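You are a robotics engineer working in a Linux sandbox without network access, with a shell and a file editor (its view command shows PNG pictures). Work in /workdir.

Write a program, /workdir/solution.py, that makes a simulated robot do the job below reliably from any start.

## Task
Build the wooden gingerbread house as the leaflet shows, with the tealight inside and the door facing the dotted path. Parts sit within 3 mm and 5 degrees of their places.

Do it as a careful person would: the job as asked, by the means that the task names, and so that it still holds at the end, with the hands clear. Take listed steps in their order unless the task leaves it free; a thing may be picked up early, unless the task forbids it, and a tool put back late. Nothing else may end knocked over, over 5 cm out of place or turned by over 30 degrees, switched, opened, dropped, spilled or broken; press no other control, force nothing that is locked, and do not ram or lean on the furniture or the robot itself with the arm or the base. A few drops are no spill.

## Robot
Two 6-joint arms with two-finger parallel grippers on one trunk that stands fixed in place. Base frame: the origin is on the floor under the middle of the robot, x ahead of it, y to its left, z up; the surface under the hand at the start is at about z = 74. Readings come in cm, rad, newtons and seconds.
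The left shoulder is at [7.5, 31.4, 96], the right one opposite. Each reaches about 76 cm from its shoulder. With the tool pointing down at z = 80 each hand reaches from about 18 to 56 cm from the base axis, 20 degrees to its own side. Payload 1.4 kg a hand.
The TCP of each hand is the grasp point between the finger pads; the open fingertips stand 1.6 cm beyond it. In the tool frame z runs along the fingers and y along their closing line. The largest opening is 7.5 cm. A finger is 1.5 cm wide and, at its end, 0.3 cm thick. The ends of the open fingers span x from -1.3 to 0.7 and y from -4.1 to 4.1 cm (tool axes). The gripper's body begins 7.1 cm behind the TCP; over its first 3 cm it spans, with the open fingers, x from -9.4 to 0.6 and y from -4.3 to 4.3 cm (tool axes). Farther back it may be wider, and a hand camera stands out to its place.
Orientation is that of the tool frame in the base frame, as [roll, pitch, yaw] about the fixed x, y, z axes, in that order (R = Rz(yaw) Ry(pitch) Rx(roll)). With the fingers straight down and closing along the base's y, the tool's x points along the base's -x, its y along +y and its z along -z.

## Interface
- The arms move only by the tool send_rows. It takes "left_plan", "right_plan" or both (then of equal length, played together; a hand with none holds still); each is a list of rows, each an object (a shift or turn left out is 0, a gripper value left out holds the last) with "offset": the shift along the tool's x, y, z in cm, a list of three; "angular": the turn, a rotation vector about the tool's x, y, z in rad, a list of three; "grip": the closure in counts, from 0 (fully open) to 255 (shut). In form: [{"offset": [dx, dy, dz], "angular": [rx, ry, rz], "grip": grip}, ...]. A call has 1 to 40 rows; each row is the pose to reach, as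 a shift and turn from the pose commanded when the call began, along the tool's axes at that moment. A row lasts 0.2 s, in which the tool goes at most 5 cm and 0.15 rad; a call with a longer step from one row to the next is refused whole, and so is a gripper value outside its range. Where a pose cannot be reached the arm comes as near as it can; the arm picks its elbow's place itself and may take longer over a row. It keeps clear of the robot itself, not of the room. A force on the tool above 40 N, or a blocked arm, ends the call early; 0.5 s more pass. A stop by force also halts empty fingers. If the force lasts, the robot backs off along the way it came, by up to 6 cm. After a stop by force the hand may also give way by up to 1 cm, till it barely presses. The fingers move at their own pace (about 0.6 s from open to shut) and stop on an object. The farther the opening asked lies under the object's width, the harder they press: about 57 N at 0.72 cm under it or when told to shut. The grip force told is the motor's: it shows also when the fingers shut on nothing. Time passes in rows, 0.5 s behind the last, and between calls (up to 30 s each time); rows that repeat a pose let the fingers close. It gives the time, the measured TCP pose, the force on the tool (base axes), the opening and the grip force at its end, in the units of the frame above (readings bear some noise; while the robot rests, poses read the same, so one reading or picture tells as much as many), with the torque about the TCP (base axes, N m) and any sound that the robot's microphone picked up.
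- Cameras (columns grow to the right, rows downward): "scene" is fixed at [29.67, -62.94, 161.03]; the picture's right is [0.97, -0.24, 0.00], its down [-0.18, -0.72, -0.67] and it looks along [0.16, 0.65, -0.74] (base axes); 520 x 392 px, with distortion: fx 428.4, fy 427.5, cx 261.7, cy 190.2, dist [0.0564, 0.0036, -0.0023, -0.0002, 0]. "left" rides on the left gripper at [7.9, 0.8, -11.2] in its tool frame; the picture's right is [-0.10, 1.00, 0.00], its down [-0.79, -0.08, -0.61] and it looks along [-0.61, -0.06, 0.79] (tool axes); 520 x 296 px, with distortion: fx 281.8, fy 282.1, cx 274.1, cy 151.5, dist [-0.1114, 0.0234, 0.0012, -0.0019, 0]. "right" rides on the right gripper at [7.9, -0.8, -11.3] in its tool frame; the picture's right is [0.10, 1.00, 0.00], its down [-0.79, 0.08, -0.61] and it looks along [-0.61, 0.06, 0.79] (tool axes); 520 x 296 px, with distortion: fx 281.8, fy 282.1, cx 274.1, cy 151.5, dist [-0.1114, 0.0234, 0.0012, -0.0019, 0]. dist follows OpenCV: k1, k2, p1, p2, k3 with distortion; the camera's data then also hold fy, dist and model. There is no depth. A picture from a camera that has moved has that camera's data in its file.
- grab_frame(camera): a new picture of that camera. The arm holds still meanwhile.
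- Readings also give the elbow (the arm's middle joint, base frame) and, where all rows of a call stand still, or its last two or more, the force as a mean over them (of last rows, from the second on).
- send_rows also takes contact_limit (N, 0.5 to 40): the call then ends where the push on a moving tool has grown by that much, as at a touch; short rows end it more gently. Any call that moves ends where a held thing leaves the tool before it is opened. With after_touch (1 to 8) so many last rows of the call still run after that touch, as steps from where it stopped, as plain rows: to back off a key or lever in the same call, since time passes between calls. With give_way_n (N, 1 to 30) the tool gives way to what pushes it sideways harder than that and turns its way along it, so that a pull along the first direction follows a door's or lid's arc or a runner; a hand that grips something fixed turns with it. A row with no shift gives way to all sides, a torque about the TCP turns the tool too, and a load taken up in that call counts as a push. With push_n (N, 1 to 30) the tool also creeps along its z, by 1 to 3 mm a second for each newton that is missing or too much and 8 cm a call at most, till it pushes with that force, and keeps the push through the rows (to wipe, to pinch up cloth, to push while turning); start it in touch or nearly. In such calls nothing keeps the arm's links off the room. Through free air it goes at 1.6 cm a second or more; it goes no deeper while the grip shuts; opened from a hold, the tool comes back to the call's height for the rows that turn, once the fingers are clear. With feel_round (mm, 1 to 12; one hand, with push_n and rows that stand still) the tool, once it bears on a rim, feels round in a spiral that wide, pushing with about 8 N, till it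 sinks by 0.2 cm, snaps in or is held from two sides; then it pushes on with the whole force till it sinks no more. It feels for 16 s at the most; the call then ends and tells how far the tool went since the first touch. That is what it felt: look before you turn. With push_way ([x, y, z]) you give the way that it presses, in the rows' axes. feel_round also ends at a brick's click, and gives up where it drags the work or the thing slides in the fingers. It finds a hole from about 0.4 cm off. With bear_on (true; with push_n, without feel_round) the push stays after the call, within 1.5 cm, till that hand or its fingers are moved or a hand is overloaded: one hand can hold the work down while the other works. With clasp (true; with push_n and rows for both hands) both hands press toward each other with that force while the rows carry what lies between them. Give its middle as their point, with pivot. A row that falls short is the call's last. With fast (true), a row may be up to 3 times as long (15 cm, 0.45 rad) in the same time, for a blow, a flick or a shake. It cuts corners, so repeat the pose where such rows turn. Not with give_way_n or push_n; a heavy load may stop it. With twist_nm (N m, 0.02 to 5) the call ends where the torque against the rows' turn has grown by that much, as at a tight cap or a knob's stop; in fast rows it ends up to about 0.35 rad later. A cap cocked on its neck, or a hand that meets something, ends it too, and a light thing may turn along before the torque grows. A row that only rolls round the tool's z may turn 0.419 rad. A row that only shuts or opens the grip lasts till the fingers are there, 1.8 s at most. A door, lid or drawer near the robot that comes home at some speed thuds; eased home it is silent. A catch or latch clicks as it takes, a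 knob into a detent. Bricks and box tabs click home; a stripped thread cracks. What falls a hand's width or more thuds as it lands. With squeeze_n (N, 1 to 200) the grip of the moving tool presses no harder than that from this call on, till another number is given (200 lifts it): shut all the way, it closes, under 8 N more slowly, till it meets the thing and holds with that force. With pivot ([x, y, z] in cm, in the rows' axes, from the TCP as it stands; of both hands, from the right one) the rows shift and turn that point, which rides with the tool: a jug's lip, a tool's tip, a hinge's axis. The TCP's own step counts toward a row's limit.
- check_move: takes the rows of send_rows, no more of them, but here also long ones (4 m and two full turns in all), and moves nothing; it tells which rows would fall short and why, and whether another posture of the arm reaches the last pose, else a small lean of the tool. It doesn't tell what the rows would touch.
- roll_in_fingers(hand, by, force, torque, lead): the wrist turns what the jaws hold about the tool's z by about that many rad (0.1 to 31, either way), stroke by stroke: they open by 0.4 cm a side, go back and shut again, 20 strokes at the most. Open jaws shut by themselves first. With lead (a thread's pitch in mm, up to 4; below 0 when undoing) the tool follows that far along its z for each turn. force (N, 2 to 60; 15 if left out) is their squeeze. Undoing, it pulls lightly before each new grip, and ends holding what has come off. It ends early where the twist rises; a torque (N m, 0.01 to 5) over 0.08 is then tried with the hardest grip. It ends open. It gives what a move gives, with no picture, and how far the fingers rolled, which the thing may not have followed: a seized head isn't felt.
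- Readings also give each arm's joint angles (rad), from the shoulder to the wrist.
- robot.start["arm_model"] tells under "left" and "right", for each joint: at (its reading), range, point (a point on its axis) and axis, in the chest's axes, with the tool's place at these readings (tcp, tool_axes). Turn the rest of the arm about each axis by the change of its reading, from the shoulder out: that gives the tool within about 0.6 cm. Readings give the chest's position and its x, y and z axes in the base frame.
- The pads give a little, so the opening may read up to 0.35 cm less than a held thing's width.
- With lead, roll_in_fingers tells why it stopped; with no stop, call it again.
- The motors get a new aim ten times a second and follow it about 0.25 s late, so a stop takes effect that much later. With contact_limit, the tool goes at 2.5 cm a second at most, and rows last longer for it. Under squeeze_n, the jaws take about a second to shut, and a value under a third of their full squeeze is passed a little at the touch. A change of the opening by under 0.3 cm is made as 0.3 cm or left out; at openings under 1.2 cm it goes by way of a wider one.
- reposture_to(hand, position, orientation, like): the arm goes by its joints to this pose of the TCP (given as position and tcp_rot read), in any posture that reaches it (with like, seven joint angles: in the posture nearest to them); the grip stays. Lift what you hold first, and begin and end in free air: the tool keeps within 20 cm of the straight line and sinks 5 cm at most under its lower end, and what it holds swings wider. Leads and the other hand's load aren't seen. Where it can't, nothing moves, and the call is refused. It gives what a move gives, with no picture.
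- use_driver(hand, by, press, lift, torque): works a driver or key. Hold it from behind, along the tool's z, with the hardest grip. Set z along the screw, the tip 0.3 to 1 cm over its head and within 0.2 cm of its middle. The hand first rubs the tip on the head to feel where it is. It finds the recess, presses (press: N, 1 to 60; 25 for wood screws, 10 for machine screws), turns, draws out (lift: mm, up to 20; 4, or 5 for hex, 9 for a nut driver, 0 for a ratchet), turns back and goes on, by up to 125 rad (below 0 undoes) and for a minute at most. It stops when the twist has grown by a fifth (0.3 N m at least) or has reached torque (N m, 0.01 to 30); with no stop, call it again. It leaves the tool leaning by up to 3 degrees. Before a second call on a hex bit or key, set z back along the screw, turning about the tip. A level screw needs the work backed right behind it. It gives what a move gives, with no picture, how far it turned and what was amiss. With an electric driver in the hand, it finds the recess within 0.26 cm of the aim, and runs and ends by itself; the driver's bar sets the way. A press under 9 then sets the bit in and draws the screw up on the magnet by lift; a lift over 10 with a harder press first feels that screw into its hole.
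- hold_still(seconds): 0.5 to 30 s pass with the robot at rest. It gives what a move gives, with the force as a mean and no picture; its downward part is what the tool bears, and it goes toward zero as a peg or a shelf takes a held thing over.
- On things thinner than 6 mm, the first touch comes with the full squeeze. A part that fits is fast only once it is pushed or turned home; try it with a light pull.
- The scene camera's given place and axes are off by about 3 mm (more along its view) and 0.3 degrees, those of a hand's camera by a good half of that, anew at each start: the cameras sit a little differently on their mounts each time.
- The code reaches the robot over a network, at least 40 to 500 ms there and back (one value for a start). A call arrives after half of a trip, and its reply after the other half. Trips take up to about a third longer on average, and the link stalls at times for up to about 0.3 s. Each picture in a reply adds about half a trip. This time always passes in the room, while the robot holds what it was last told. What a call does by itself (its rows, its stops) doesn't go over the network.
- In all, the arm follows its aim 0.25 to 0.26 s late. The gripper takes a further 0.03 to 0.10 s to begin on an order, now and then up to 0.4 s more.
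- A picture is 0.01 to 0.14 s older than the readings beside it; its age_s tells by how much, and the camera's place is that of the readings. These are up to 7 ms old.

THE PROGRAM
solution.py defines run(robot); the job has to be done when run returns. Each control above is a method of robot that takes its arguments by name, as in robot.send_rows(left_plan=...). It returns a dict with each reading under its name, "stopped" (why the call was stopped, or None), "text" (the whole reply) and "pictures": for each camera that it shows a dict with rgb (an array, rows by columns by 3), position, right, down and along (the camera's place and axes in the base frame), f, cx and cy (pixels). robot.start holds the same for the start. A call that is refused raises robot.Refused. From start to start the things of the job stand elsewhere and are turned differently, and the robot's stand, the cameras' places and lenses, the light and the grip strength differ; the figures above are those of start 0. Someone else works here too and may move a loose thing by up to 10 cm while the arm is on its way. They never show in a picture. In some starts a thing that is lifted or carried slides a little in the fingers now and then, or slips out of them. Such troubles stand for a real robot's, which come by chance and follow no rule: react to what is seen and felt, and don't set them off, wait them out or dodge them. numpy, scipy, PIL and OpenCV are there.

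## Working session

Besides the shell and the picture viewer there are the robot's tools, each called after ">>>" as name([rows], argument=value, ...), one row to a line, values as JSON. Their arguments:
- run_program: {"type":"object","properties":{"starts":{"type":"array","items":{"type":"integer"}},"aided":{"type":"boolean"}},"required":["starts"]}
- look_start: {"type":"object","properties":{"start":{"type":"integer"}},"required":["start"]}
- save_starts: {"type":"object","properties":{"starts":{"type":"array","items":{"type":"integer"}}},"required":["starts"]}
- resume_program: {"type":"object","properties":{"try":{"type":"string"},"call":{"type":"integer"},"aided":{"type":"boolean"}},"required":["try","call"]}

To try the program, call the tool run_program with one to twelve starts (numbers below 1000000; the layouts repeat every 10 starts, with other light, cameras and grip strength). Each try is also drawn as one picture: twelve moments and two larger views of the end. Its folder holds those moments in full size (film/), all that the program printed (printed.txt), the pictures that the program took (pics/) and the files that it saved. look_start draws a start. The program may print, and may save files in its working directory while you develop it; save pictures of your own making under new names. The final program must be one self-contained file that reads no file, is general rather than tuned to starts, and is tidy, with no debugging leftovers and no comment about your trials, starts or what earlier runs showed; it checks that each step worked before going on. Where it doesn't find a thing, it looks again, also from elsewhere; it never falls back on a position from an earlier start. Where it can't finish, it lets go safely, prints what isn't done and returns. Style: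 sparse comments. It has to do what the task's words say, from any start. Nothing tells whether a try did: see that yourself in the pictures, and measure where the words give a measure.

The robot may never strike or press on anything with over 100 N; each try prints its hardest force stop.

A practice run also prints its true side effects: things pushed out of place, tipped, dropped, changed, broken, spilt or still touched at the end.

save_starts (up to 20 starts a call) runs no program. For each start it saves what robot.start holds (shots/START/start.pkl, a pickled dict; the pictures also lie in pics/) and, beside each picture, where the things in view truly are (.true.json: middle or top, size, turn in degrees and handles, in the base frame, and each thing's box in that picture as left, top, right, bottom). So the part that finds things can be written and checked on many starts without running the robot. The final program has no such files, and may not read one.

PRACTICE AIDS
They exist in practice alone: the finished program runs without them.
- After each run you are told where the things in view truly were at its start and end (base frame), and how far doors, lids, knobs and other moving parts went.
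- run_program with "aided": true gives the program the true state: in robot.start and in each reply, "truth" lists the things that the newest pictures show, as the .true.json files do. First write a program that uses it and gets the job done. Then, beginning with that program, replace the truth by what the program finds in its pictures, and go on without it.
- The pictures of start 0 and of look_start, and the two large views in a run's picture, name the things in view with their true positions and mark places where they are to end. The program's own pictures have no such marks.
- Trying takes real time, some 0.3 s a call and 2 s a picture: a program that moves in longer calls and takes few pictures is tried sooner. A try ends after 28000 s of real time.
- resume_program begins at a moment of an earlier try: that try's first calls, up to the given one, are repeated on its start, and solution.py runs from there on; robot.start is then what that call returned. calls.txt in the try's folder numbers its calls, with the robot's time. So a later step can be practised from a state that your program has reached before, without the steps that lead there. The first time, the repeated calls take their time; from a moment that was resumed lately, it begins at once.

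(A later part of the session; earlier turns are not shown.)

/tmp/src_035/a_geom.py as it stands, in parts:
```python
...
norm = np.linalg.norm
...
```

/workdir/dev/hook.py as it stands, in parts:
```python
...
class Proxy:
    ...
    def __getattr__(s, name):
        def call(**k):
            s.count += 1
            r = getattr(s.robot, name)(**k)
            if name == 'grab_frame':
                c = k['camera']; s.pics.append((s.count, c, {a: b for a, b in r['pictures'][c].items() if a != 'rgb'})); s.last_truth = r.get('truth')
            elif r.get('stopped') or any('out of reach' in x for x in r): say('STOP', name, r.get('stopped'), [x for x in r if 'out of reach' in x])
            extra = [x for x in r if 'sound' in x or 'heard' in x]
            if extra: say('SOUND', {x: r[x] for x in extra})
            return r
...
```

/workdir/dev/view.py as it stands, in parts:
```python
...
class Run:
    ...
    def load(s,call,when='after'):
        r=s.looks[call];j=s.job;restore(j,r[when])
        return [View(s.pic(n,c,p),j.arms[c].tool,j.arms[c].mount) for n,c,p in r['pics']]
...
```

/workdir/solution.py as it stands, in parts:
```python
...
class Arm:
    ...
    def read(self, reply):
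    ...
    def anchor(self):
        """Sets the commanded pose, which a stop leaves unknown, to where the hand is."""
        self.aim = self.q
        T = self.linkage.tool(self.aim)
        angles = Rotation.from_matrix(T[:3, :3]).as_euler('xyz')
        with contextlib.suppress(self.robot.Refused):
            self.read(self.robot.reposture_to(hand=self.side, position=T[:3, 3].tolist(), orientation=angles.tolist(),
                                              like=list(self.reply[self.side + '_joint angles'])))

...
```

>>> run_program(starts=[246,247,248,249,250,251,252,253,254,255,257,260])

```text
start 246: the program ran to its end; ended at 1595 s after 760 calls; force stops 0; side effects: none; picture: runs/036_start246/film.png
truly, at the start (base frame, cm): snowy house base middle [54.8, 3.3, 77.8], turned -90.0 degrees; door gable middle [60.4, 34.4, 81.0], turned -85.0 degrees; window gable middle [61.4, 22.9, 81.0], turned -85.0 degrees; side wall middle [55.6, 34.0, 77.9], turned -85.0 degrees; side wall middle [56.6, 22.4, 77.9], turned -85.0 degrees; roof panel middle [45.7, -15.5, 75.2], turned -71.0 degrees; roof panel middle [43.4, -29.5, 75.2], turned -99.0 degrees; ridge bar middle [63.4, -20.0, 75.2], turned 12.0 degrees; chimney middle [73.3, -25.9, 75.6], turned -58.0 degrees; battery tealight middle [38.3, 11.2, 75.8], turned -59.0 degrees; wooden fir middle [40.2, 19.3, 77.1], turned -96.0 degrees; wooden fir middle [40.5, 32.8, 77.1], turned -110.0 degrees; striped lamp post middle [47.3, 29.3, 77.1], turned -117.0 degrees; slotted wall holder middle [58.5, 28.4, 75.1], turned -85.0 degrees
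truly, at the end (base frame, cm): snowy house base middle [54.8, 3.3, 77.8], turned -90.0 degrees; door gable middle [52.5, 3.3, 81.8], turned -90.0 degrees; side wall middle [57.6, 7.8, 78.7], turned 180.0 degrees; roof panel middle [57.6, 7.7, 84.2], turned 90.0 degrees; roof panel middle [57.6, -1.1, 84.2], turned -90.0 degrees; ridge bar middle [57.4, 3.2, 87.6], turned 90.0 degrees; wooden fir middle [47.7, -3.7, 78.7], turned -110.0 degrees; wooden fir middle [47.7, 10.4, 78.7], turned 119.0 degrees; striped lamp post middle [46.6, 6.4, 78.7], turned -56.0 degrees

start 247: the program ran to its end; ended at 1248 s after 598 calls; force stops 0; side effects: none; picture: runs/036_start247/film.png
truly, at the start (base frame, cm): snowy house base middle [49.0, 0.3, 77.8], turned -91.0 degrees; door gable middle [60.8, 30.7, 81.0], turned -98.0 degrees; window gable middle [59.2, 19.3, 81.0], turned -98.0 degrees; side wall middle [56.0, 31.4, 77.9], turned -98.0 degrees; side wall middle [54.5, 19.9, 77.9], turned -98.0 degrees; roof panel middle [47.8, -17.0, 75.2], turned -95.0 degrees; roof panel middle [44.9, -29.8, 75.2], turned -95.0 degrees; ridge bar middle [63.0, -18.6, 75.2], turned -14.0 degrees; chimney middle [71.7, -29.1, 75.6], turned -73.0 degrees; battery tealight middle [45.5, 14.9, 75.8], turned -112.0 degrees; wooden fir middle [40.4, 22.2, 77.1], turned -53.0 degrees; wooden fir middle [47.6, 25.4, 77.1], turned -65.0 degrees; striped lamp post middle [37.5, 28.2, 77.1], turned -89.0 degrees; slotted wall holder middle [57.6, 25.3, 75.1], turned -98.0 degrees
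truly, at the end (base frame, cm): snowy house base middle [49.1, 0.3, 77.8], turned -91.0 degrees; door gable middle [46.8, 0.4, 81.8], turned -91.0 degrees; side wall middle [51.7, -4.2, 78.7], turned 179.0 degrees; side wall middle [51.9, 4.8, 78.7], turned -2.0 degrees; roof panel middle [52.0, 4.7, 84.2], turned 89.0 degrees; roof panel middle [51.8, -4.1, 84.2], turned -91.0 degrees; ridge bar middle [51.9, 0.4, 87.6], turned -92.0 degrees; chimney middle [51.9, 0.4, 89.1], turned -2.0 degrees; wooden fir middle [41.7, -6.6, 78.7], turned -46.0 degrees; wooden fir middle [42.1, 7.6, 78.7], turned -20.0 degrees; striped lamp post middle [40.9, 3.5, 78.7], turned -20.0 degrees

start 248: the program ran to its end; ended at 1300 s after 646 calls; force stops 0; side effects: none; picture: runs/036_start248/film.png
truly, at the start (base frame, cm): snowy house base middle [49.3, 12.8, 77.8], turned -85.0 degrees; door gable middle [60.4, 43.9, 81.0], turned -68.0 degrees; window gable middle [64.8, 33.2, 81.0], turned -68.0 degrees; side wall middle [55.9, 42.1, 77.9], turned -68.0 degrees; side wall middle [60.4, 31.4, 77.9], turned -68.0 degrees; roof panel middle [46.3, -7.2, 75.2], turned -85.0 degrees; roof panel middle [50.1, -22.0, 75.2], turned -72.0 degrees; ridge bar middle [63.3, -6.4, 75.2], turned -13.0 degrees; chimney middle [64.5, -19.8, 75.6], turned -93.0 degrees; battery tealight middle [48.0, 29.2, 75.8], turned -120.0 degrees; wooden fir middle [39.5, 27.4, 77.1], turned -95.0 degrees; wooden fir middle [42.4, 38.7, 77.1], turned -58.0 degrees; striped lamp post middle [47.7, 42.5, 77.1], turned -54.0 degrees; slotted wall holder middle [60.4, 37.6, 75.1], turned -68.0 degrees
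truly, at the end (base frame, cm): snowy house base middle [49.3, 12.8, 77.8], turned -85.0 degrees; door gable middle [47.1, 12.7, 81.8], turned -85.0 degrees; window gable middle [57.0, 13.5, 81.8], turned -85.0 degrees; side wall middle [52.5, 8.5, 78.7], turned 5.0 degrees; side wall middle [51.7, 17.5, 78.7], turned 5.0 degrees; roof panel middle [52.5, 8.7, 84.2], turned -85.0 degrees; roof panel middle [51.7, 17.4, 84.2], turned 95.0 degrees; ridge bar middle [52.2, 13.2, 87.6], turned -85.0 degrees; chimney middle [52.2, 13.2, 89.1], turned -30.0 degrees; wooden fir middle [42.7, 5.2, 78.7], turned 30.0 degrees; wooden fir middle [41.6, 19.2, 78.7], turned -86.0 degrees; striped lamp post middle [40.8, 15.1, 78.7], turned -5.0 degrees

start 249: the program ran to its end; ended at 1472 s after 653 calls; force stops 0; side effects: none; picture: runs/036_start249/film.png
truly, at the start (base frame, cm): snowy house base middle [57.6, 2.3, 77.8], turned -100.0 degrees; door gable middle [61.1, 33.4, 81.0], turned -102.0 degrees; window gable middle [58.7, 22.0, 81.0], turned -102.0 degrees; side wall middle [56.4, 34.4, 77.9], turned -102.0 degrees; side wall middle [54.0, 23.1, 77.9], turned -102.0 degrees; roof panel middle [50.4, -16.6, 75.2], turned -100.0 degrees; roof panel middle [42.3, -30.3, 75.2], turned -89.0 degrees; ridge bar middle [61.8, -18.5, 75.2], turned -10.0 degrees; chimney middle [54.3, -30.1, 75.6], turned -79.0 degrees; battery tealight middle [43.1, 18.4, 75.8], turned -104.0 degrees; wooden fir middle [40.3, 24.7, 77.1], turned -83.0 degrees; wooden fir middle [42.1, 29.9, 77.1], turned -93.0 degrees; striped lamp post middle [46.1, 34.9, 77.1], turned -123.0 degrees; slotted wall holder middle [57.6, 28.2, 75.1], turned -102.0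 degrees
truly, at the end (base frame, cm): snowy house base middle [57.6, 2.3, 77.8], turned -100.0 degrees; door gable middle [55.4, 2.7, 81.8], turned -100.0 degrees; window gable middle [65.3, 0.9, 81.8], turned -100.0 degrees; side wall middle [61.1, 6.2, 78.7], turned 170.0 degrees; side wall middle [59.6, -2.6, 78.7], turned 170.0 degrees; roof panel middle [61.2, 6.1, 84.2], turned 80.0 degrees; roof panel middle [59.5, -2.5, 84.2], turned -100.0 degrees; ridge bar middle [60.4, 1.9, 87.6], turned 80.0 degrees; chimney middle [60.4, 1.8, 89.1], turned -8.0 degrees; wooden fir middle [51.8, 10.5, 78.7], turned -52.0 degrees; wooden fir middle [49.3, -3.4, 78.7], turned 2.0 degrees; striped lamp post middle [50.1, 6.7, 78.7], turned -106.0 degrees

start 250: the program ran to its end; ended at 1280 s after 642 calls; force stops 0; side effects: none; picture: runs/036_start250/film.png
truly, at the start (base frame, cm): snowy house base middle [57.7, 2.4, 77.8], turned -84.0 degrees; door gable middle [59.1, 37.8, 81.0], turned -82.0 degrees; window gable middle [60.6, 26.3, 81.0], turned -82.0 degrees; side wall middle [54.3, 37.2, 77.9], turned -82.0 degrees; side wall middle [55.8, 25.7, 77.9], turned -82.0 degrees; roof panel middle [51.6, -17.4, 75.2], turned -88.0 degrees; roof panel middle [51.2, -29.5, 75.2], turned -91.0 degrees; ridge bar middle [67.7, -17.9, 75.2], turned -12.0 degrees; chimney middle [62.7, -34.8, 75.6], turned -100.0 degrees; battery tealight middle [42.5, 11.2, 75.8], turned -110.0 degrees; wooden fir middle [36.4, 19.5, 77.1], turned -61.0 degrees; wooden fir middle [44.5, 29.1, 77.1], turned -108.0 degrees; striped lamp post middle [49.1, 35.9, 77.1], turned -84.0 degrees
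truly, at the end (base frame, cm): snowy house base middle [57.7, 2.4, 77.8], turned -84.0 degrees; door gable middle [55.4, 2.1, 81.8], turned -84.0 degrees; window gable middle [65.4, 3.2, 81.8], turned -84.0 degrees; side wall middle [59.9, 7.1, 78.7], turned 6.0 degrees; roof panel middle [59.9, 7.0, 84.2], turned 96.0 degrees; roof panel middle [60.9, -1.7, 84.2], turned -84.0 degrees; ridge bar middle [60.3, 2.6, 87.6], turned 96.0 degrees; chimney middle [60.3, 2.6, 89.1], turned -8.0 degrees; wooden fir middle [51.3, -5.5, 78.7], turned -60.0 degrees; wooden fir middle [49.8, 8.6, 78.7], turned -72.0 degrees; striped lamp post middle [49.1, 4.5, 78.7], turned 32.0 degrees

start 251: the program ran to its end; ended at 1302 s after 651 calls; force stops 0; side effects: none; picture: runs/036_start251/film.png
truly, at the start (base frame, cm): snowy house base middle [52.3, 2.9, 77.8], turned -96.0 degrees; door gable middle [58.1, 33.5, 81.0], turned -90.0 degrees; window gable middle [58.0, 21.9, 81.0], turned -90.0 degrees; side wall middle [53.3, 33.5, 77.9], turned -90.0 degrees; side wall middle [53.2, 21.9, 77.9], turned -90.0 degrees; roof panel middle [50.8, -14.8, 75.2], turned -93.0 degrees; roof panel middle [42.7, -31.0, 75.2], turned -110.0 degrees; ridge bar middle [63.0, -18.6, 75.2], turned 3.0 degrees; chimney middle [56.5, -30.3, 75.6], turned -103.0 degrees; battery tealight middle [36.0, 15.1, 75.8], turned -97.0 degrees; wooden fir middle [39.0, 21.1, 77.1], turned -107.0 degrees; wooden fir middle [36.9, 30.1, 77.1], turned -119.0 degrees; striped lamp post middle [47.2, 35.9, 77.1], turned -85.0 degrees
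truly, at the end (base frame, cm): snowy house base middle [52.3, 2.9, 77.8], turned -96.0 degrees; door gable middle [50.1, 3.2, 81.8], turned -96.0 degrees; window gable middle [60.0, 2.0, 81.8], turned -96.0 degrees; side wall middle [54.5, -1.9, 78.7], turned 173.0 degrees; side wall middle [55.6, 7.1, 78.7], turned -7.0 degrees; roof panel middle [55.5, 7.0, 84.2], turned 84.0 degrees; roof panel middle [54.5, -1.7, 84.2], turned -96.0 degrees; ridge bar middle [55.2, 2.7, 87.6], turned 84.0 degrees; chimney middle [55.2, 2.7, 89.1], turned -87.0 degrees; wooden fir middle [46.0, 10.8, 78.7], turned -180.0 degrees; wooden fir middle [44.4, -3.3, 78.7], turned -21.0 degrees; striped lamp post middle [44.4, 6.8, 78.7], turned -175.0 degrees

start 252: the program ran to its end; ended at 1219 s after 572 calls; force stops 0; side effects: none; picture: runs/036_start252/film.png
truly, at the start (base frame, cm): snowy house base middle [49.2, 2.3, 77.8], turned -100.0 degrees; door gable middle [59.1, 33.8, 81.0], turned -80.0 degrees; window gable middle [61.2, 22.4, 81.0], turned -80.0 degrees; side wall middle [54.4, 33.0, 77.9], turned -80.0 degrees; side wall middle [56.5, 21.6, 77.9], turned -80.0 degrees; roof panel middle [45.3, -15.3, 75.2], turned -91.0 degrees; roof panel middle [45.9, -31.0, 75.2], turned -79.0 degrees; ridge bar middle [59.2, -18.1, 75.2], turned -22.0 degrees; chimney middle [71.6, -30.7, 75.6], turned -102.0 degrees; battery tealight middle [47.0, 17.5, 75.8], turned -90.0 degrees; wooden fir middle [43.5, 23.9, 77.1], turned -68.0 degrees; wooden fir middle [43.1, 30.4, 77.1], turned -84.0 degrees; striped lamp post middle [47.7, 36.3, 77.1], turned -67.0 degrees; slotted wall holder middle [57.8, 27.7, 75.1], turned -80.0 degrees
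truly, at the end (base frame, cm): snowy house base middle [54.5, 2.6, 77.8], turned -101.0 degrees; door gable middle [52.3, 3.0, 81.8], turned -101.0 degrees; side wall middle [58.0, 6.4, 78.7], turned -11.0 degrees; roof panel middle [58.1, 6.3, 84.2], turned 79.0 degrees; roof panel middle [56.4, -2.2, 84.2], turned -101.0 degrees; ridge bar middle [57.3, 1.9, 87.6], turned 79.0 degrees; chimney middle [57.2, 1.9, 89.1], turned -50.0 degrees; wooden fir middle [48.7, 10.8, 78.7], turned -174.0 degrees; wooden fir middle [46.2, -3.1, 78.7], turned 4.0 degrees; striped lamp post middle [46.9, 7.0, 78.7], turned -135.0 degrees

start 253: the program ran to its end; ended at 1328 s after 620 calls; force stops 0; side effects: none; picture: runs/036_start253/film.png
truly, at the start (base frame, cm): snowy house base middle [50.6, 2.1, 77.8], turned -86.0 degrees; door gable middle [63.8, 31.9, 81.0], turned -93.0 degrees; window gable middle [63.2, 20.3, 81.0], turned -93.0 degrees; side wall middle [59.0, 32.1, 77.9], turned -93.0 degrees; side wall middle [58.4, 20.5, 77.9], turned -93.0 degrees; roof panel middle [47.3, -16.4, 75.2], turned -84.0 degrees; roof panel middle [47.0, -31.9, 75.2], turned -81.0 degrees; ridge bar middle [67.1, -14.1, 75.2], turned 16.0 degrees; chimney middle [57.7, -33.7, 75.6], turned -82.0 degrees; battery tealight middle [35.6, 12.3, 75.8], turned -95.0 degrees; wooden fir middle [37.5, 22.6, 77.1], turned -112.0 degrees; wooden fir middle [36.4, 29.9, 77.1], turned -114.0 degrees; striped lamp post middle [49.9, 39.3, 77.1], turned -108.0 degrees; slotted wall holder middle [61.1, 26.2, 75.1], turned -93.0 degrees
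truly, at the end (base frame, cm): snowy house base middle [50.6, 2.1, 77.8], turned -86.0 degrees; door gable middle [48.3, 2.0, 81.8], turned -86.0 degrees; window gable middle [58.3, 2.7, 81.8], turned -86.0 degrees; side wall middle [53.0, 6.8, 78.7], turned -176.0 degrees; side wall middle [53.7, -2.2, 78.7], turned 4.0 degrees; roof panel middle [52.9, 6.7, 84.2], turned 94.0 degrees; roof panel middle [53.6, -2.0, 84.2], turned -86.0 degrees; ridge bar middle [53.4, 2.3, 87.6], turned 94.0 degrees; chimney middle [53.4, 2.3, 89.1], turned -73.0 degrees; wooden fir middle [44.0, -5.5, 78.7], turned -11.0 degrees; wooden fir middle [42.9, 8.7, 78.7], turned -83.0 degrees; striped lamp post middle [42.1, 4.5, 78.7], turned -156.0 degrees

start 254: the program ran to its end; ended at 1488 s after 648 calls; force stops 0; side effects: none; picture: runs/036_start254/film.png
truly, at the start (base frame, cm): snowy house base middle [57.1, 3.1, 77.8], turned -85.0 degrees; door gable middle [59.7, 34.1, 81.0], turned -80.0 degrees; window gable middle [61.8, 22.7, 81.0], turned -80.0 degrees; side wall middle [55.0, 33.3, 77.9], turned -80.0 degrees; side wall middle [57.1, 21.9, 77.9], turned -80.0 degrees; roof panel middle [44.4, -17.3, 75.2], turned -93.0 degrees; roof panel middle [45.6, -31.8, 75.2], turned -70.0 degrees; ridge bar middle [65.2, -17.5, 75.2], turned -15.0 degrees; chimney middle [73.3, -18.6, 75.6], turned -84.0 degrees; battery tealight middle [44.4, 18.9, 75.8], turned -110.0 degrees; wooden fir middle [35.1, 18.6, 77.1], turned -126.0 degrees; wooden fir middle [38.4, 26.6, 77.1], turned -71.0 degrees; striped lamp post middle [48.2, 41.4, 77.1], turned -101.0 degrees; slotted wall holder middle [58.4, 28.0, 75.1], turned -80.0 degrees
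truly, at the end (base frame, cm): snowy house base middle [57.1, 3.1, 77.8], turned -85.0 degrees; door gable middle [54.9, 2.9, 81.8], turned -85.0 degrees; side wall middle [59.5, 7.8, 78.7], turned 5.0 degrees; roof panel middle [59.5, 7.7, 84.2], turned 95.0 degrees; roof panel middle [60.1, -1.0, 84.2], turned -85.0 degrees; ridge bar middle [60.0, 3.4, 87.6], turned -85.0 degrees; chimney middle [60.0, 3.4, 89.1], turned -60.0 degrees; wooden fir middle [50.6, -4.6, 78.7], turned -115.0 degrees; wooden fir middle [49.3, 9.5, 78.7], turned -134.0 degrees; striped lamp post middle [48.7, 5.4, 78.7], turned -134.0 degrees

start 255: the program ran to its end; ended at 1295 s after 631 calls; force stops 0; side effects: none; picture: runs/036_start255/film.png
truly, at the start (base frame, cm): snowy house base middle [50.4, 3.5, 77.8], turned -92.0 degrees; door gable middle [63.1, 33.5, 81.0], turned -82.0 degrees; window gable middle [64.7, 22.0, 81.0], turned -82.0 degrees; side wall middle [58.3, 32.8, 77.9], turned -82.0 degrees; side wall middle [59.9, 21.4, 77.9], turned -82.0 degrees; roof panel middle [44.0, -14.6, 75.2], turned -89.0 degrees; roof panel middle [40.3, -27.1, 75.2], turned -87.0 degrees; ridge bar middle [61.5, -17.3, 75.2], turned -38.0 degrees; chimney middle [65.0, -33.6, 75.6], turned -63.0 degrees; battery tealight middle [45.2, 17.7, 75.8], turned -84.0 degrees; wooden fir middle [49.0, 23.5, 77.1], turned -59.0 degrees; wooden fir middle [35.5, 26.6, 77.1], turned -113.0 degrees; striped lamp post middle [47.9, 28.9, 77.1], turned -69.0 degrees; slotted wall holder middle [61.5, 27.4, 75.1], turned -82.0 degrees
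truly, at the end (base frame, cm): snowy house base middle [50.4, 3.5, 77.8], turned -92.0 degrees; door gable middle [48.1, 3.5, 81.8], turned -92.0 degrees; window gable middle [58.1, 3.2, 81.8], turned -92.0 degrees; side wall middle [53.3, 7.8, 78.7], turned -2.0 degrees; roof panel middle [53.2, 7.7, 84.2], turned 88.0 degrees; roof panel middle [52.9, -1.0, 84.2], turned -92.0 degrees; ridge bar middle [53.0, 3.4, 87.6], turned -91.0 degrees; chimney middle [53.0, 3.3, 89.1], turned 7.0 degrees; wooden fir middle [43.5, 10.8, 78.7], turned -151.0 degrees; wooden fir middle [43.0, -3.4, 78.7], turned -43.0 degrees; striped lamp post middle [42.2, 6.7, 78.7], turned -10.0 degrees

start 257: the program ran to its end; ended at 1307 s after 590 calls; force stops 0; side effects: none; picture: runs/036_start257/film.png
truly, at the start (base frame, cm): snowy house base middle [49.0, 0.3, 77.8], turned -91.0 degrees; door gable middle [60.8, 30.7, 81.0], turned -98.0 degrees; window gable middle [59.2, 19.3, 81.0], turned -98.0 degrees; side wall middle [56.0, 31.4, 77.9], turned -98.0 degrees; side wall middle [54.5, 19.9, 77.9], turned -98.0 degrees; roof panel middle [47.8, -17.0, 75.2], turned -95.0 degrees; roof panel middle [44.9, -29.8, 75.2], turned -95.0 degrees; ridge bar middle [63.0, -18.6, 75.2], turned -14.0 degrees; chimney middle [71.7, -29.1, 75.6], turned -73.0 degrees; battery tealight middle [45.5, 14.9, 75.8], turned -112.0 degrees; wooden fir middle [40.4, 22.2, 77.1], turned -53.0 degrees; wooden fir middle [47.6, 25.4, 77.1], turned -65.0 degrees; striped lamp post middle [37.5, 28.2, 77.1], turned -89.0 degrees; slotted wall holder middle [57.6, 25.3, 75.1], turned -98.0 degrees
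truly, at the end (base frame, cm): snowy house base middle [49.1, 0.3, 77.8], turned -91.0 degrees; door gable middle [46.8, 0.4, 81.8], turned -91.0 degrees; side wall middle [51.9, 4.7, 78.7], turned -1.0 degrees; roof panel middle [52.0, 4.7, 84.2], turned 89.0 degrees; roof panel middle [51.7, -4.1, 84.2], turned -91.0 degrees; ridge bar middle [52.0, 0.3, 87.6], turned -92.0 degrees; chimney middle [52.0, 0.3, 89.1], turned -2.0 degrees; wooden fir middle [42.1, 7.6, 78.7], turned -142.0 degrees; wooden fir middle [41.8, -6.6, 78.7], turned -72.0 degrees; striped lamp post middle [40.9, 3.5, 78.7], turned -122.0 degrees

start 260: the program ran to its end; ended at 1333 s after 638 calls; force stops 0; side effects: none; picture: runs/036_start260/film.png
truly, at the start (base frame, cm): snowy house base middle [57.7, 2.4, 77.8], turned -84.0 degrees; door gable middle [59.1, 37.8, 81.0], turned -82.0 degrees; window gable middle [60.6, 26.3, 81.0], turned -82.0 degrees; side wall middle [54.3, 37.2, 77.9], turned -82.0 degrees; side wall middle [55.8, 25.7, 77.9], turned -82.0 degrees; roof panel middle [51.6, -17.4, 75.2], turned -88.0 degrees; roof panel middle [51.2, -29.5, 75.2], turned -91.0 degrees; ridge bar middle [67.7, -17.9, 75.2], turned -12.0 degrees; chimney middle [62.7, -34.8, 75.6], turned -100.0 degrees; battery tealight middle [42.5, 11.2, 75.8], turned -110.0 degrees; wooden fir middle [36.4, 19.5, 77.1], turned -61.0 degrees; wooden fir middle [44.5, 29.1, 77.1], turned -108.0 degrees; striped lamp post middle [49.1, 35.9, 77.1], turned -84.0 degrees; slotted wall holder middle [57.4, 31.8, 75.1], turned -82.0 degrees
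truly, at the end (base frame, cm): snowy house base middle [57.7, 2.4, 77.8], turned -84.0 degrees; door gable middle [55.5, 2.1, 81.8], turned -84.0 degrees; window gable middle [65.4, 3.2, 81.8], turned -84.0 degrees; side wall middle [60.0, 7.1, 78.7], turned 6.0 degrees; roof panel middle [60.1, 7.0, 84.2], turned 96.0 degrees; roof panel middle [60.9, -1.7, 84.2], turned -84.0 degrees; ridge bar middle [60.5, 2.5, 87.6], turned 96.0 degrees; chimney middle [60.4, 2.5, 89.1], turned -108.0 degrees; wooden fir middle [51.3, -5.5, 78.7], turned -53.0 degrees; wooden fir middle [49.8, 8.6, 78.7], turned -71.0 degrees; striped lamp post middle [49.1, 4.5, 78.7], turned -151.0 degrees
```

```bash
cd /workdir && cat > /tmp/t.py <<'EOF'
import numpy as np,cv2,glob,os
D={
246:"b 54.8 3.3 -90;d 52.5 3.3 81.8 -90;s 57.6 7.8 78.7 180;r 57.6 7.7 84.2 90;r 57.6 -1.1 84.2 -90;i 57.4 3.2 87.6 90;f 47.7 -3.7 78.7;f 47.7 10.4 78.7;l 46.6 6.4 78.7",
247:"b 49.1 .3 -91;d 46.8 .4 81.8 -91;s 51.7 -4.2 78.7 179;s 51.9 4.8 78.7 -2;r 52 4.7 84.2 89;r 51.8 -4.1 84.2 -91;i 51.9 .4 87.6 -92;c 51.9 .4 89.1;f 41.7 -6.6 78.7;f 42.1 7.6 78.7;l 40.9 3.5 78.7",
248:"b 49.3 12.8 -85;d 47.1 12.7 81.8 -85;w 57 13.5 81.8 -85;s 52.5 8.5 78.7 5;s 51.7 17.5 78.7 5;r 52.5 8.7 84.2 -85;r 51.7 17.4 84.2 95;i 52.2 13.2 87.6 -85;c 52.2 13.2 89.1;f 42.7 5.2 78.7;f 41.6 19.2 78.7;l 40.8 15.1 78.7",
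249:"b 57.6 2.3 -100;d 55.4 2.7 81.8 -100;w 65.3 .9 81.8 -100;s 61.1 6.2 78.7 170;s 59.6 -2.6 78.7 170;r 61.2 6.1 84.2 80;r 59.5 -2.5 84.2 -100;i 60.4 1.9 87.6 80;c 60.4 1.8 89.1;f 51.8 10.5 78.7;f 49.3 -3.4 78.7;l 50.1 6.7 78.7",
250:"b 57.7 2.4 -84;d 55.4 2.1 81.8 -84;w 65.4 3.2 81.8 -84;s 59.9 7.1 78.7 6;r 59.9 7 84.2 96;r 60.9 -1.7 84.2 -84;i 60.3 2.6 87.6 96;c 60.3 2.6 89.1;f 51.3 -5.5 78.7;f 49.8 8.6 78.7;l 49.1 4.5 78.7",
251:"b 52.3 2.9 -96;d 50.1 3.2 81.8 -96;w 60 2 81.8 -96;s 54.5 -1.9 78.7 173;s 55.6 7.1 78.7 -7;r 55.5 7 84.2 84;r 54.5 -1.7 84.2 -96;i 55.2 2.7 87.6 84;c 55.2 2.7 89.1;f 46 10.8 78.7;f 44.4 -3.3 78.7;l 44.4 6.8 78.7",
252:"b 54.5 2.6 -101;d 52.3 3 81.8 -101;s 58 6.4 78.7 -11;r 58.1 6.3 84.2 79;r 56.4 -2.2 84.2 -101;i 57.3 1.9 87.6 79;c 57.2 1.9 89.1;f 48.7 10.8 78.7;f 46.2 -3.1 78.7;l 46.9 7 78.7",
253:"b 50.6 2.1 -86;d 48.3 2 81.8 -86;w 58.3 2.7 81.8 -86;s 53 6.8 78.7 -176;s 53.7 -2.2 78.7 4;r 52.9 6.7 84.2 94;r 53.6 -2 84.2 -86;i 53.4 2.3 87.6 94;c 53.4 2.3 89.1;f 44 -5.5 78.7;f 42.9 8.7 78.7;l 42.1 4.5 78.7",
254:"b 57.1 3.1 -85;d 54.9 2.9 81.8 -85;s 59.5 7.8 78.7 5;r 59.5 7.7 84.2 95;r 60.1 -1 84.2 -85;i 60 3.4 87.6 -85;c 60 3.4 89.1;f 50.6 -4.6 78.7;f 49.3 9.5 78.7;l 48.7 5.4 78.7",
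255:"b 50.4 3.5 -92;d 48.1 3.5 81.8 -92;w 58.1 3.2 81.8 -92;s 53.3 7.8 78.7 -2;r 53.2 7.7 84.2 88;r 52.9 -1 84.2 -92;i 53 3.4 87.6 -91;c 53 3.3 89.1;f 43.5 10.8 78.7;f 43 -3.4 78.7;l 42.2 6.7 78.7",
257:"b 49.1 .3 -91;d 46.8 .4 81.8 -91;s 51.9 4.7 78.7 -1;r 52 4.7 84.2 89;r 51.7 -4.1 84.2 -91;i 52 .3 87.6 -92;c 52 .3 89.1;f 42.1 7.6 78.7;f 41.8 -6.6 78.7;l 40.9 3.5 78.7",
260:"b 57.7 2.4 -84;d 55.5 2.1 81.8 -84;w 65.4 3.2 81.8 -84;s 60 7.1 78.7 6;r 60.1 7 84.2 96;r 60.9 -1.7 84.2 -84;i 60.5 2.5 87.6 96;c 60.4 2.5 89.1;f 51.3 -5.5 78.7;f 49.8 8.6 78.7;l 49.1 4.5 78.7"}
rx=4.58*np.cos(np.radians(40))+1.2*np.sin(np.radians(40))
N=dict(d=[(0,-5)],w=[(0,5)],s=[(4.5,0),(-4.5,0)],r=[(rx,0),(-rx,0)],i=[(0,0)],c=[(0,0)],f=[(7.11,-9.91),(-7.11,-9.91)],l=[(-3,-11)])
for k,v in D.items():
    it=[x.split() for x in v.split(';')];bx,by,a=map(float,it[0][1:]);e=np.exp(1j*np.radians(a));o=bx+1j*by+2.75j*e
    er=[(min(abs((float(x[1])+1j*float(x[2])-o)/e-complex(*n)) for n in N[x[0]]),x[0]) for x in it[1:]]
    an=max(abs((float(x[4])-a+45)%90-45) for x in it[1:] if len(x)>4)
    calls=open(glob.glob(f'/workdir/runs/036_start{k}/calls.txt')[0]).read().splitlines()
    print(k,'worst %.1f mm (%s), %d deg'%(max(er)[0]*10,max(er)[1],an),'| interrupted:',[c.split()[0] for c in calls[2:] if 'reposture' in c],'| printed:',repr(open(f'/workdir/runs/036_start{k}/printed.txt').read()))
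ims=[]
for k in D:
    fs=sorted(glob.glob(f'/workdir/runs/036_start{k}/film/*.png'));im=cv2.imread(fs[-1]);h,w=im.shape[:2]
    im=cv2.resize(im,(390,294));cv2.putText(im,str(k),(3,15),0,.5,(0,255,255),1);ims.append(im)
cv2.imwrite('/tmp/m.png',np.vstack([np.hstack(ims[i:i+4]) for i in range(0,12,4)]))
EOF
python /tmp/t.py; cmp solution.py /tmp/final_036.py && cmp solution.py runs/036_start260/solution.py && echo same
```

```text
246 worst 1.8 mm (i), 0 deg | interrupted: ['369'] | printed: ''
247 worst 1.9 mm (r), 1 deg | interrupted: [] | printed: ''
248 worst 2.3 mm (i), 0 deg | interrupted: [] | printed: ''
249 worst 1.6 mm (r), 0 deg | interrupted: [] | printed: ''
250 worst 1.6 mm (i), 0 deg | interrupted: [] | printed: ''
251 worst 1.9 mm (i), 1 deg | interrupted: [] | printed: ''
252 worst 2.0 mm (i), 0 deg | interrupted: [] | printed: ''
253 worst 2.0 mm (r), 0 deg | interrupted: [] | printed: ''
254 worst 1.7 mm (i), 0 deg | interrupted: [] | printed: ''
255 worst 1.8 mm (c), 1 deg | interrupted: [] | printed: ''
257 worst 1.9 mm (r), 1 deg | interrupted: [] | printed: ''
260 worst 2.0 mm (i), 0 deg | interrupted: [] | printed: ''
same
```

View /tmp/m.png

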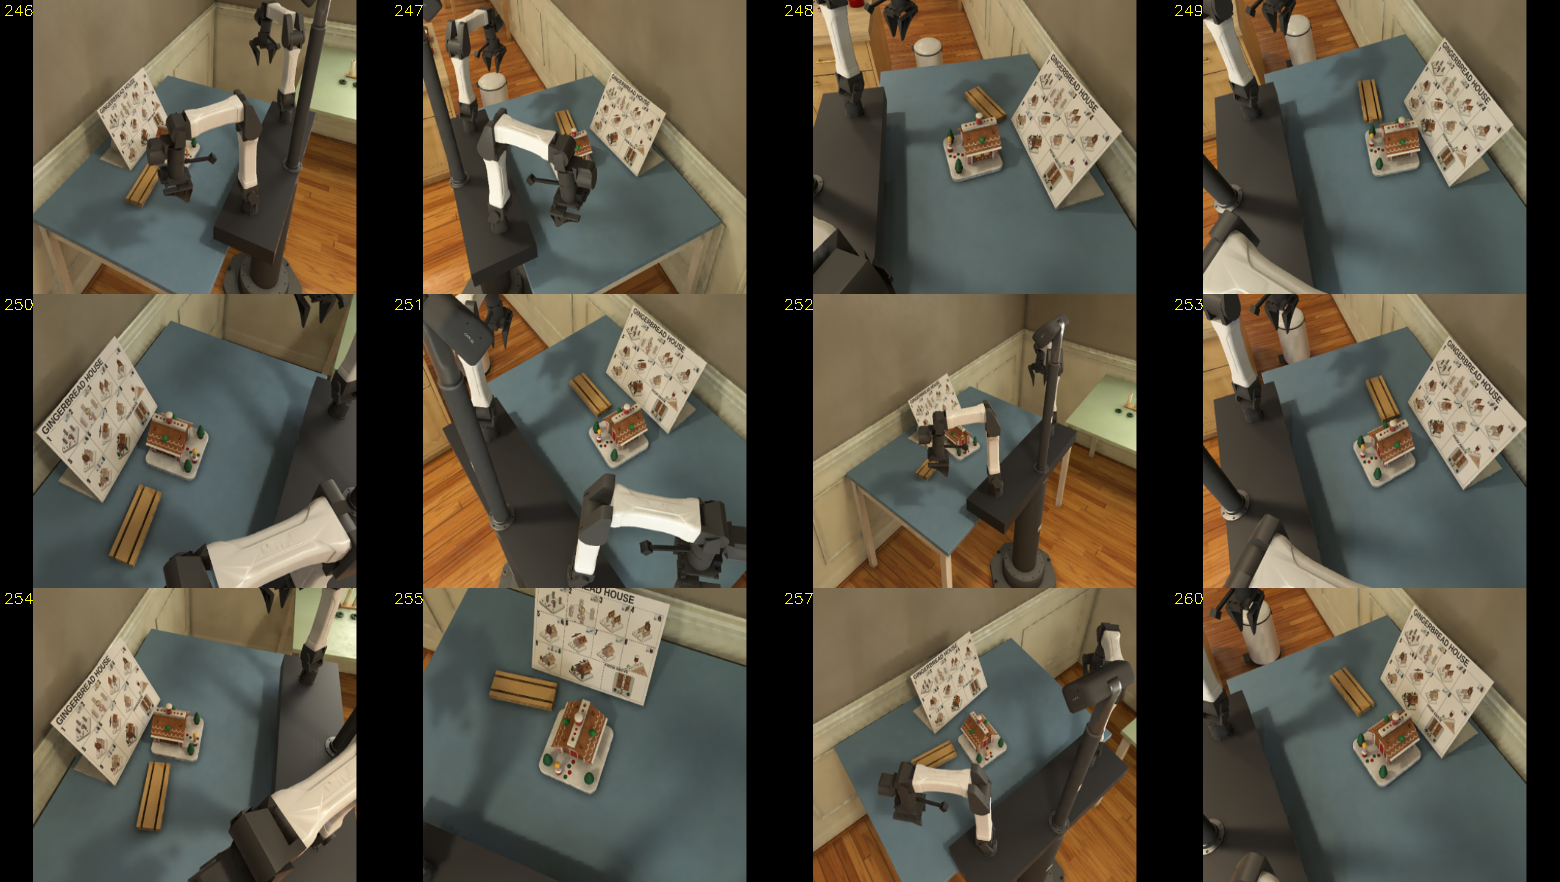

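```bash
cd /workdir && cat > /tmp/t2.py <<'EOF'
exec(open('/tmp/t.py').read().split("rx=4.58")[0])
import json
def pics(k):
    fs=sorted((f for f in glob.glob(f'/workdir/runs/036_start{k}/pics/*.png') if int(os.path.basename(f).split('_')[0])),key=lambda f:int(os.path.basename(f).split('_')[0]))
    ns=[int(l.split()[0]) for l in open(f'/workdir/runs/036_start{k}/calls.txt') if 'grab_frame' in l]
    return list(zip(ns[-len(fs):],fs))
def proj(f,P):
    j=json.load(open(f[:-3]+'json'));R=np.array([j['right'],j['down'],j['along']]);p=np.array(j['position']);L=R@(P-p)
    return np.array([j['cx']+j['f']*L[0]/L[2],j['cy']+j['f']*L[1]/L[2]]),L[2],(p-P)[2]/np.linalg.norm(p-P)
tiles=[]
for k,v in D.items():
    bx,by,a=map(float,v.split(';')[0].split()[1:]);o=bx+1j*by+2.75j*np.exp(1j*np.radians(a));P=np.array([o.real,o.imag,78])
    c=[]
    for n,f in pics(k):
        if not 135<n<265: continue
        u,z,el=proj(f,P)
        if z>10 and 50<u[0]<470 and 40<u[1]<250:
            im=cv2.imread(f);w=cv2.getRectSubPix(im,(24,24),tuple(map(float,u)))
            c.append((el+.002*n+(w.mean()>75)*1+((w[...,2]>150)&(w[...,0]<90)).mean()*2,n,im,u))
    _,n,im,u=max(c,key=lambda x:x[0]);t=cv2.resize(cv2.getRectSubPix(im,(170,150),tuple(map(float,u))),(260,230))[::-1,::-1].copy()
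    cv2.putText(t,f'{k} c{n}',(3,15),0,.5,(0,255,255),1);tiles.append(t)
rows=[np.hstack(tiles[:6]),np.hstack(tiles[6:])]
def strip(k,ns):
    t=[]
    for n,f in pics(k):
        if n in ns: im=cv2.resize(cv2.imread(f),(312,178))[::-1,::-1].copy();cv2.putText(im,f'{k} c{n}',(3,15),0,.5,(0,255,255),1);t.append(im)
    t=t[:5]+[0*t[0]]*(5-len(t[:5]));return np.hstack(t)
p=[n for n,f in pics(246)];i=max(j for j,n in enumerate(p) if n<369)
rows+=[strip(246,p[i-1:i+4]),strip(246,p[-40::9][:3]+p[-2:])]
p=[n for n,f in pics(252)];rows+=[strip(252,p[6:11]),strip(252,p[11:16])]
cv2.imwrite('/tmp/m.png',np.vstack(rows))
EOF
python /tmp/t2.py
```

```text
(no output)
```

View /tmp/m.png

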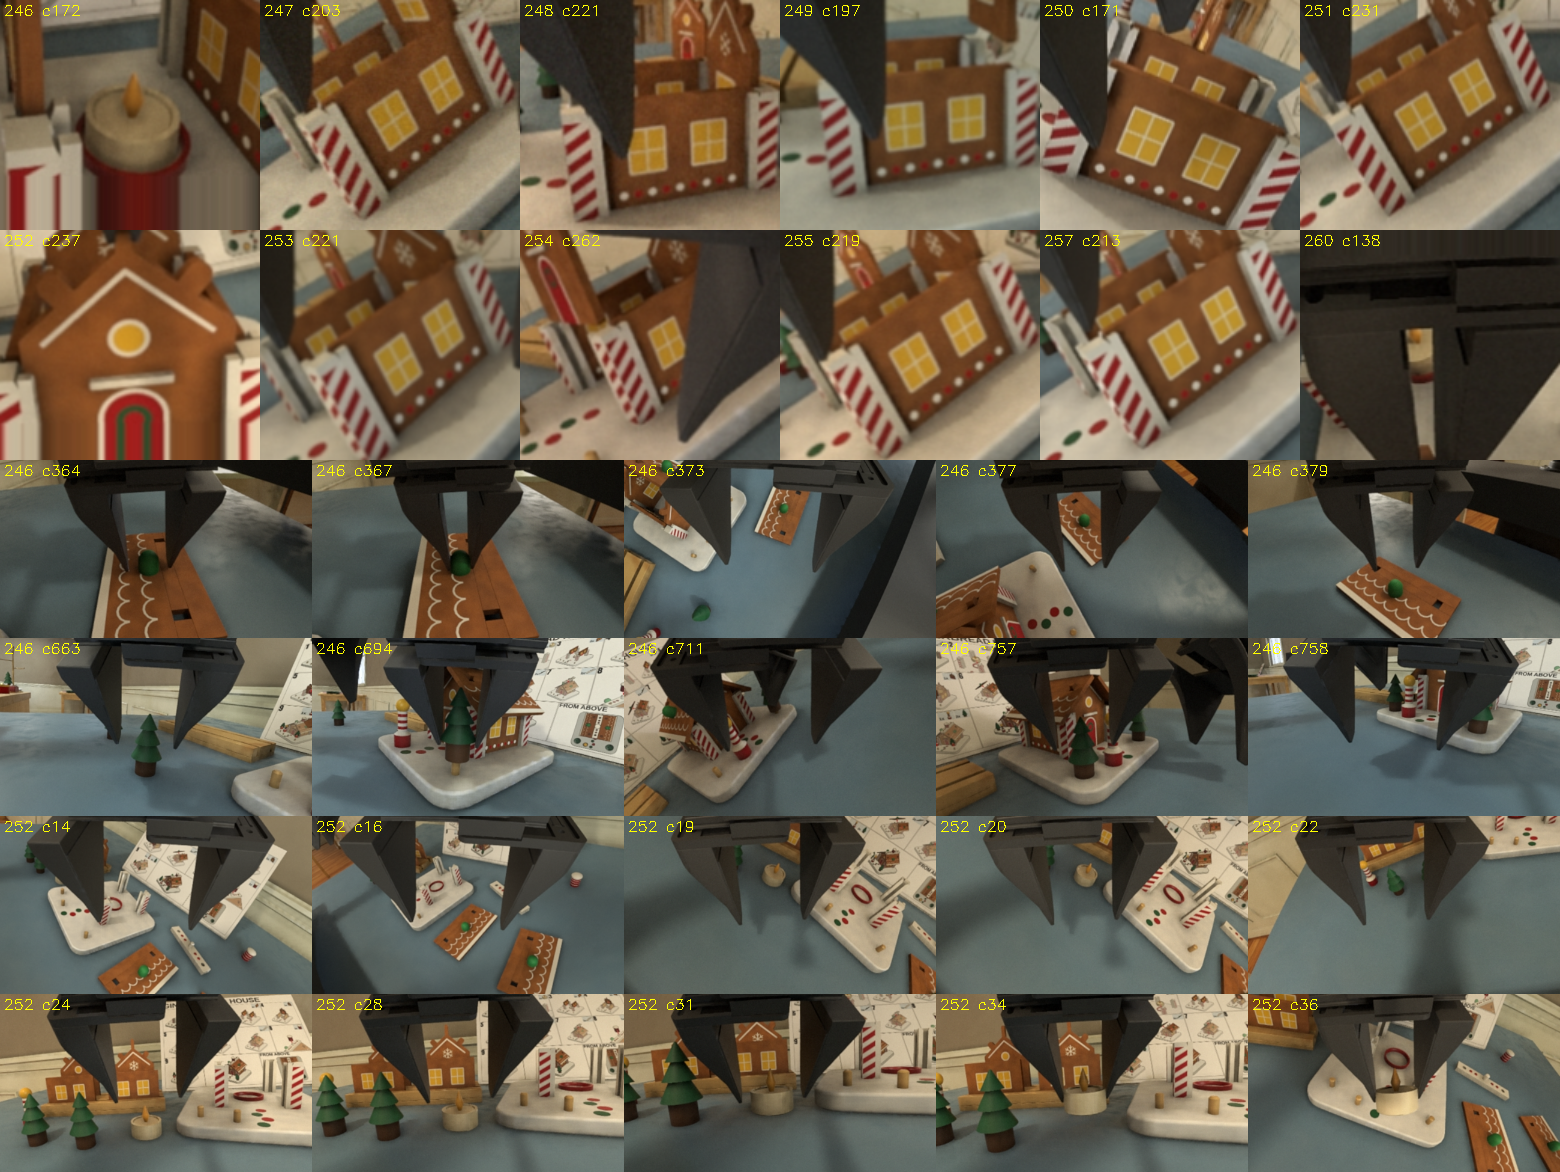

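```bash
cd /workdir; cmp solution.py /tmp/final_036.py && echo same; wc -l solution.py; ls runs/036 | head -30; cat /tmp/t2.py; ls runs/036/* | head -40
```

```text
same
1882 solution.py
exec(open('/tmp/t.py').read().split("rx=4.58")[0])
import json
def pics(k):
    fs=sorted((f for f in glob.glob(f'/workdir/runs/036_start{k}/pics/*.png') if int(os.path.basename(f).split('_')[0])),key=lambda f:int(os.path.basename(f).split('_')[0]))
    ns=[int(l.split()[0]) for l in open(f'/workdir/runs/036_start{k}/calls.txt') if 'grab_frame' in l]
    return list(zip(ns[-len(fs):],fs))
def proj(f,P):
    j=json.load(open(f[:-3]+'json'));R=np.array([j['right'],j['down'],j['along']]);p=np.array(j['position']);L=R@(P-p)
    return np.array([j['cx']+j['f']*L[0]/L[2],j['cy']+j['f']*L[1]/L[2]]),L[2],(p-P)[2]/np.linalg.norm(p-P)
tiles=[]
for k,v in D.items():
    bx,by,a=map(float,v.split(';')[0].split()[1:]);o=bx+1j*by+2.75j*np.exp(1j*np.radians(a));P=np.array([o.real,o.imag,78])
    c=[]
    for n,f in pics(k):
        if not 135<n<265: continue
        u,z,el=proj(f,P)
        if z>10 and 50<u[0]<470 and 40<u[1]<250:
            im=cv2.imread(f);w=cv2.getRectSubPix(im,(24,24),tuple(map(float,u)))
            c.append((el+.002*n+(w.mean()>75)*1+((w[...,2]>150)&(w[...,0]<90)).mean()*2,n,im,u))
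    _,n,im,u=max(c,key=lambda x:x[0]);t=cv2.resize(cv2.getRectSubPix(im,(170,150),tuple(map(float,u))),(260,230))[::-1,::-1].copy()
    cv2.putText(t,f'{k} c{n}',(3,15),0,.5,(0,255,255),1);tiles.append(t)
rows=[np.hstack(tiles[:6]),np.hstack(tiles[6:])]
def strip(k,ns):
    t=[]
    for n,f in pics(k):
        if n in ns: im=cv2.resize(cv2.imread(f),(312,178))[::-1,::-1].copy();cv2.putText(im,f'{k} c{n}',(3,15),0,.5,(0,255,255),1);t.append(im)
    t=t[:5]+[0*t[0]]*(5-len(t[:5]));return np.hstack(t)
p=[n for n,f in pics(246)];i=max(j for j,n in enumerate(p) if n<369)
rows+=[strip(246,p[i-1:i+4]),strip(246,p[-40::9][:3]+p[-2:])]
p=[n for n,f in pics(252)];rows+=[strip(252,p[6:11]),strip(252,p[11:16])]
cv2.imwrite('/tmp/m.png',np.vstack(rows))ls: cannot access 'runs/036': No such file or directory
ls: cannot access 'runs/036/*': No such file or directory
```

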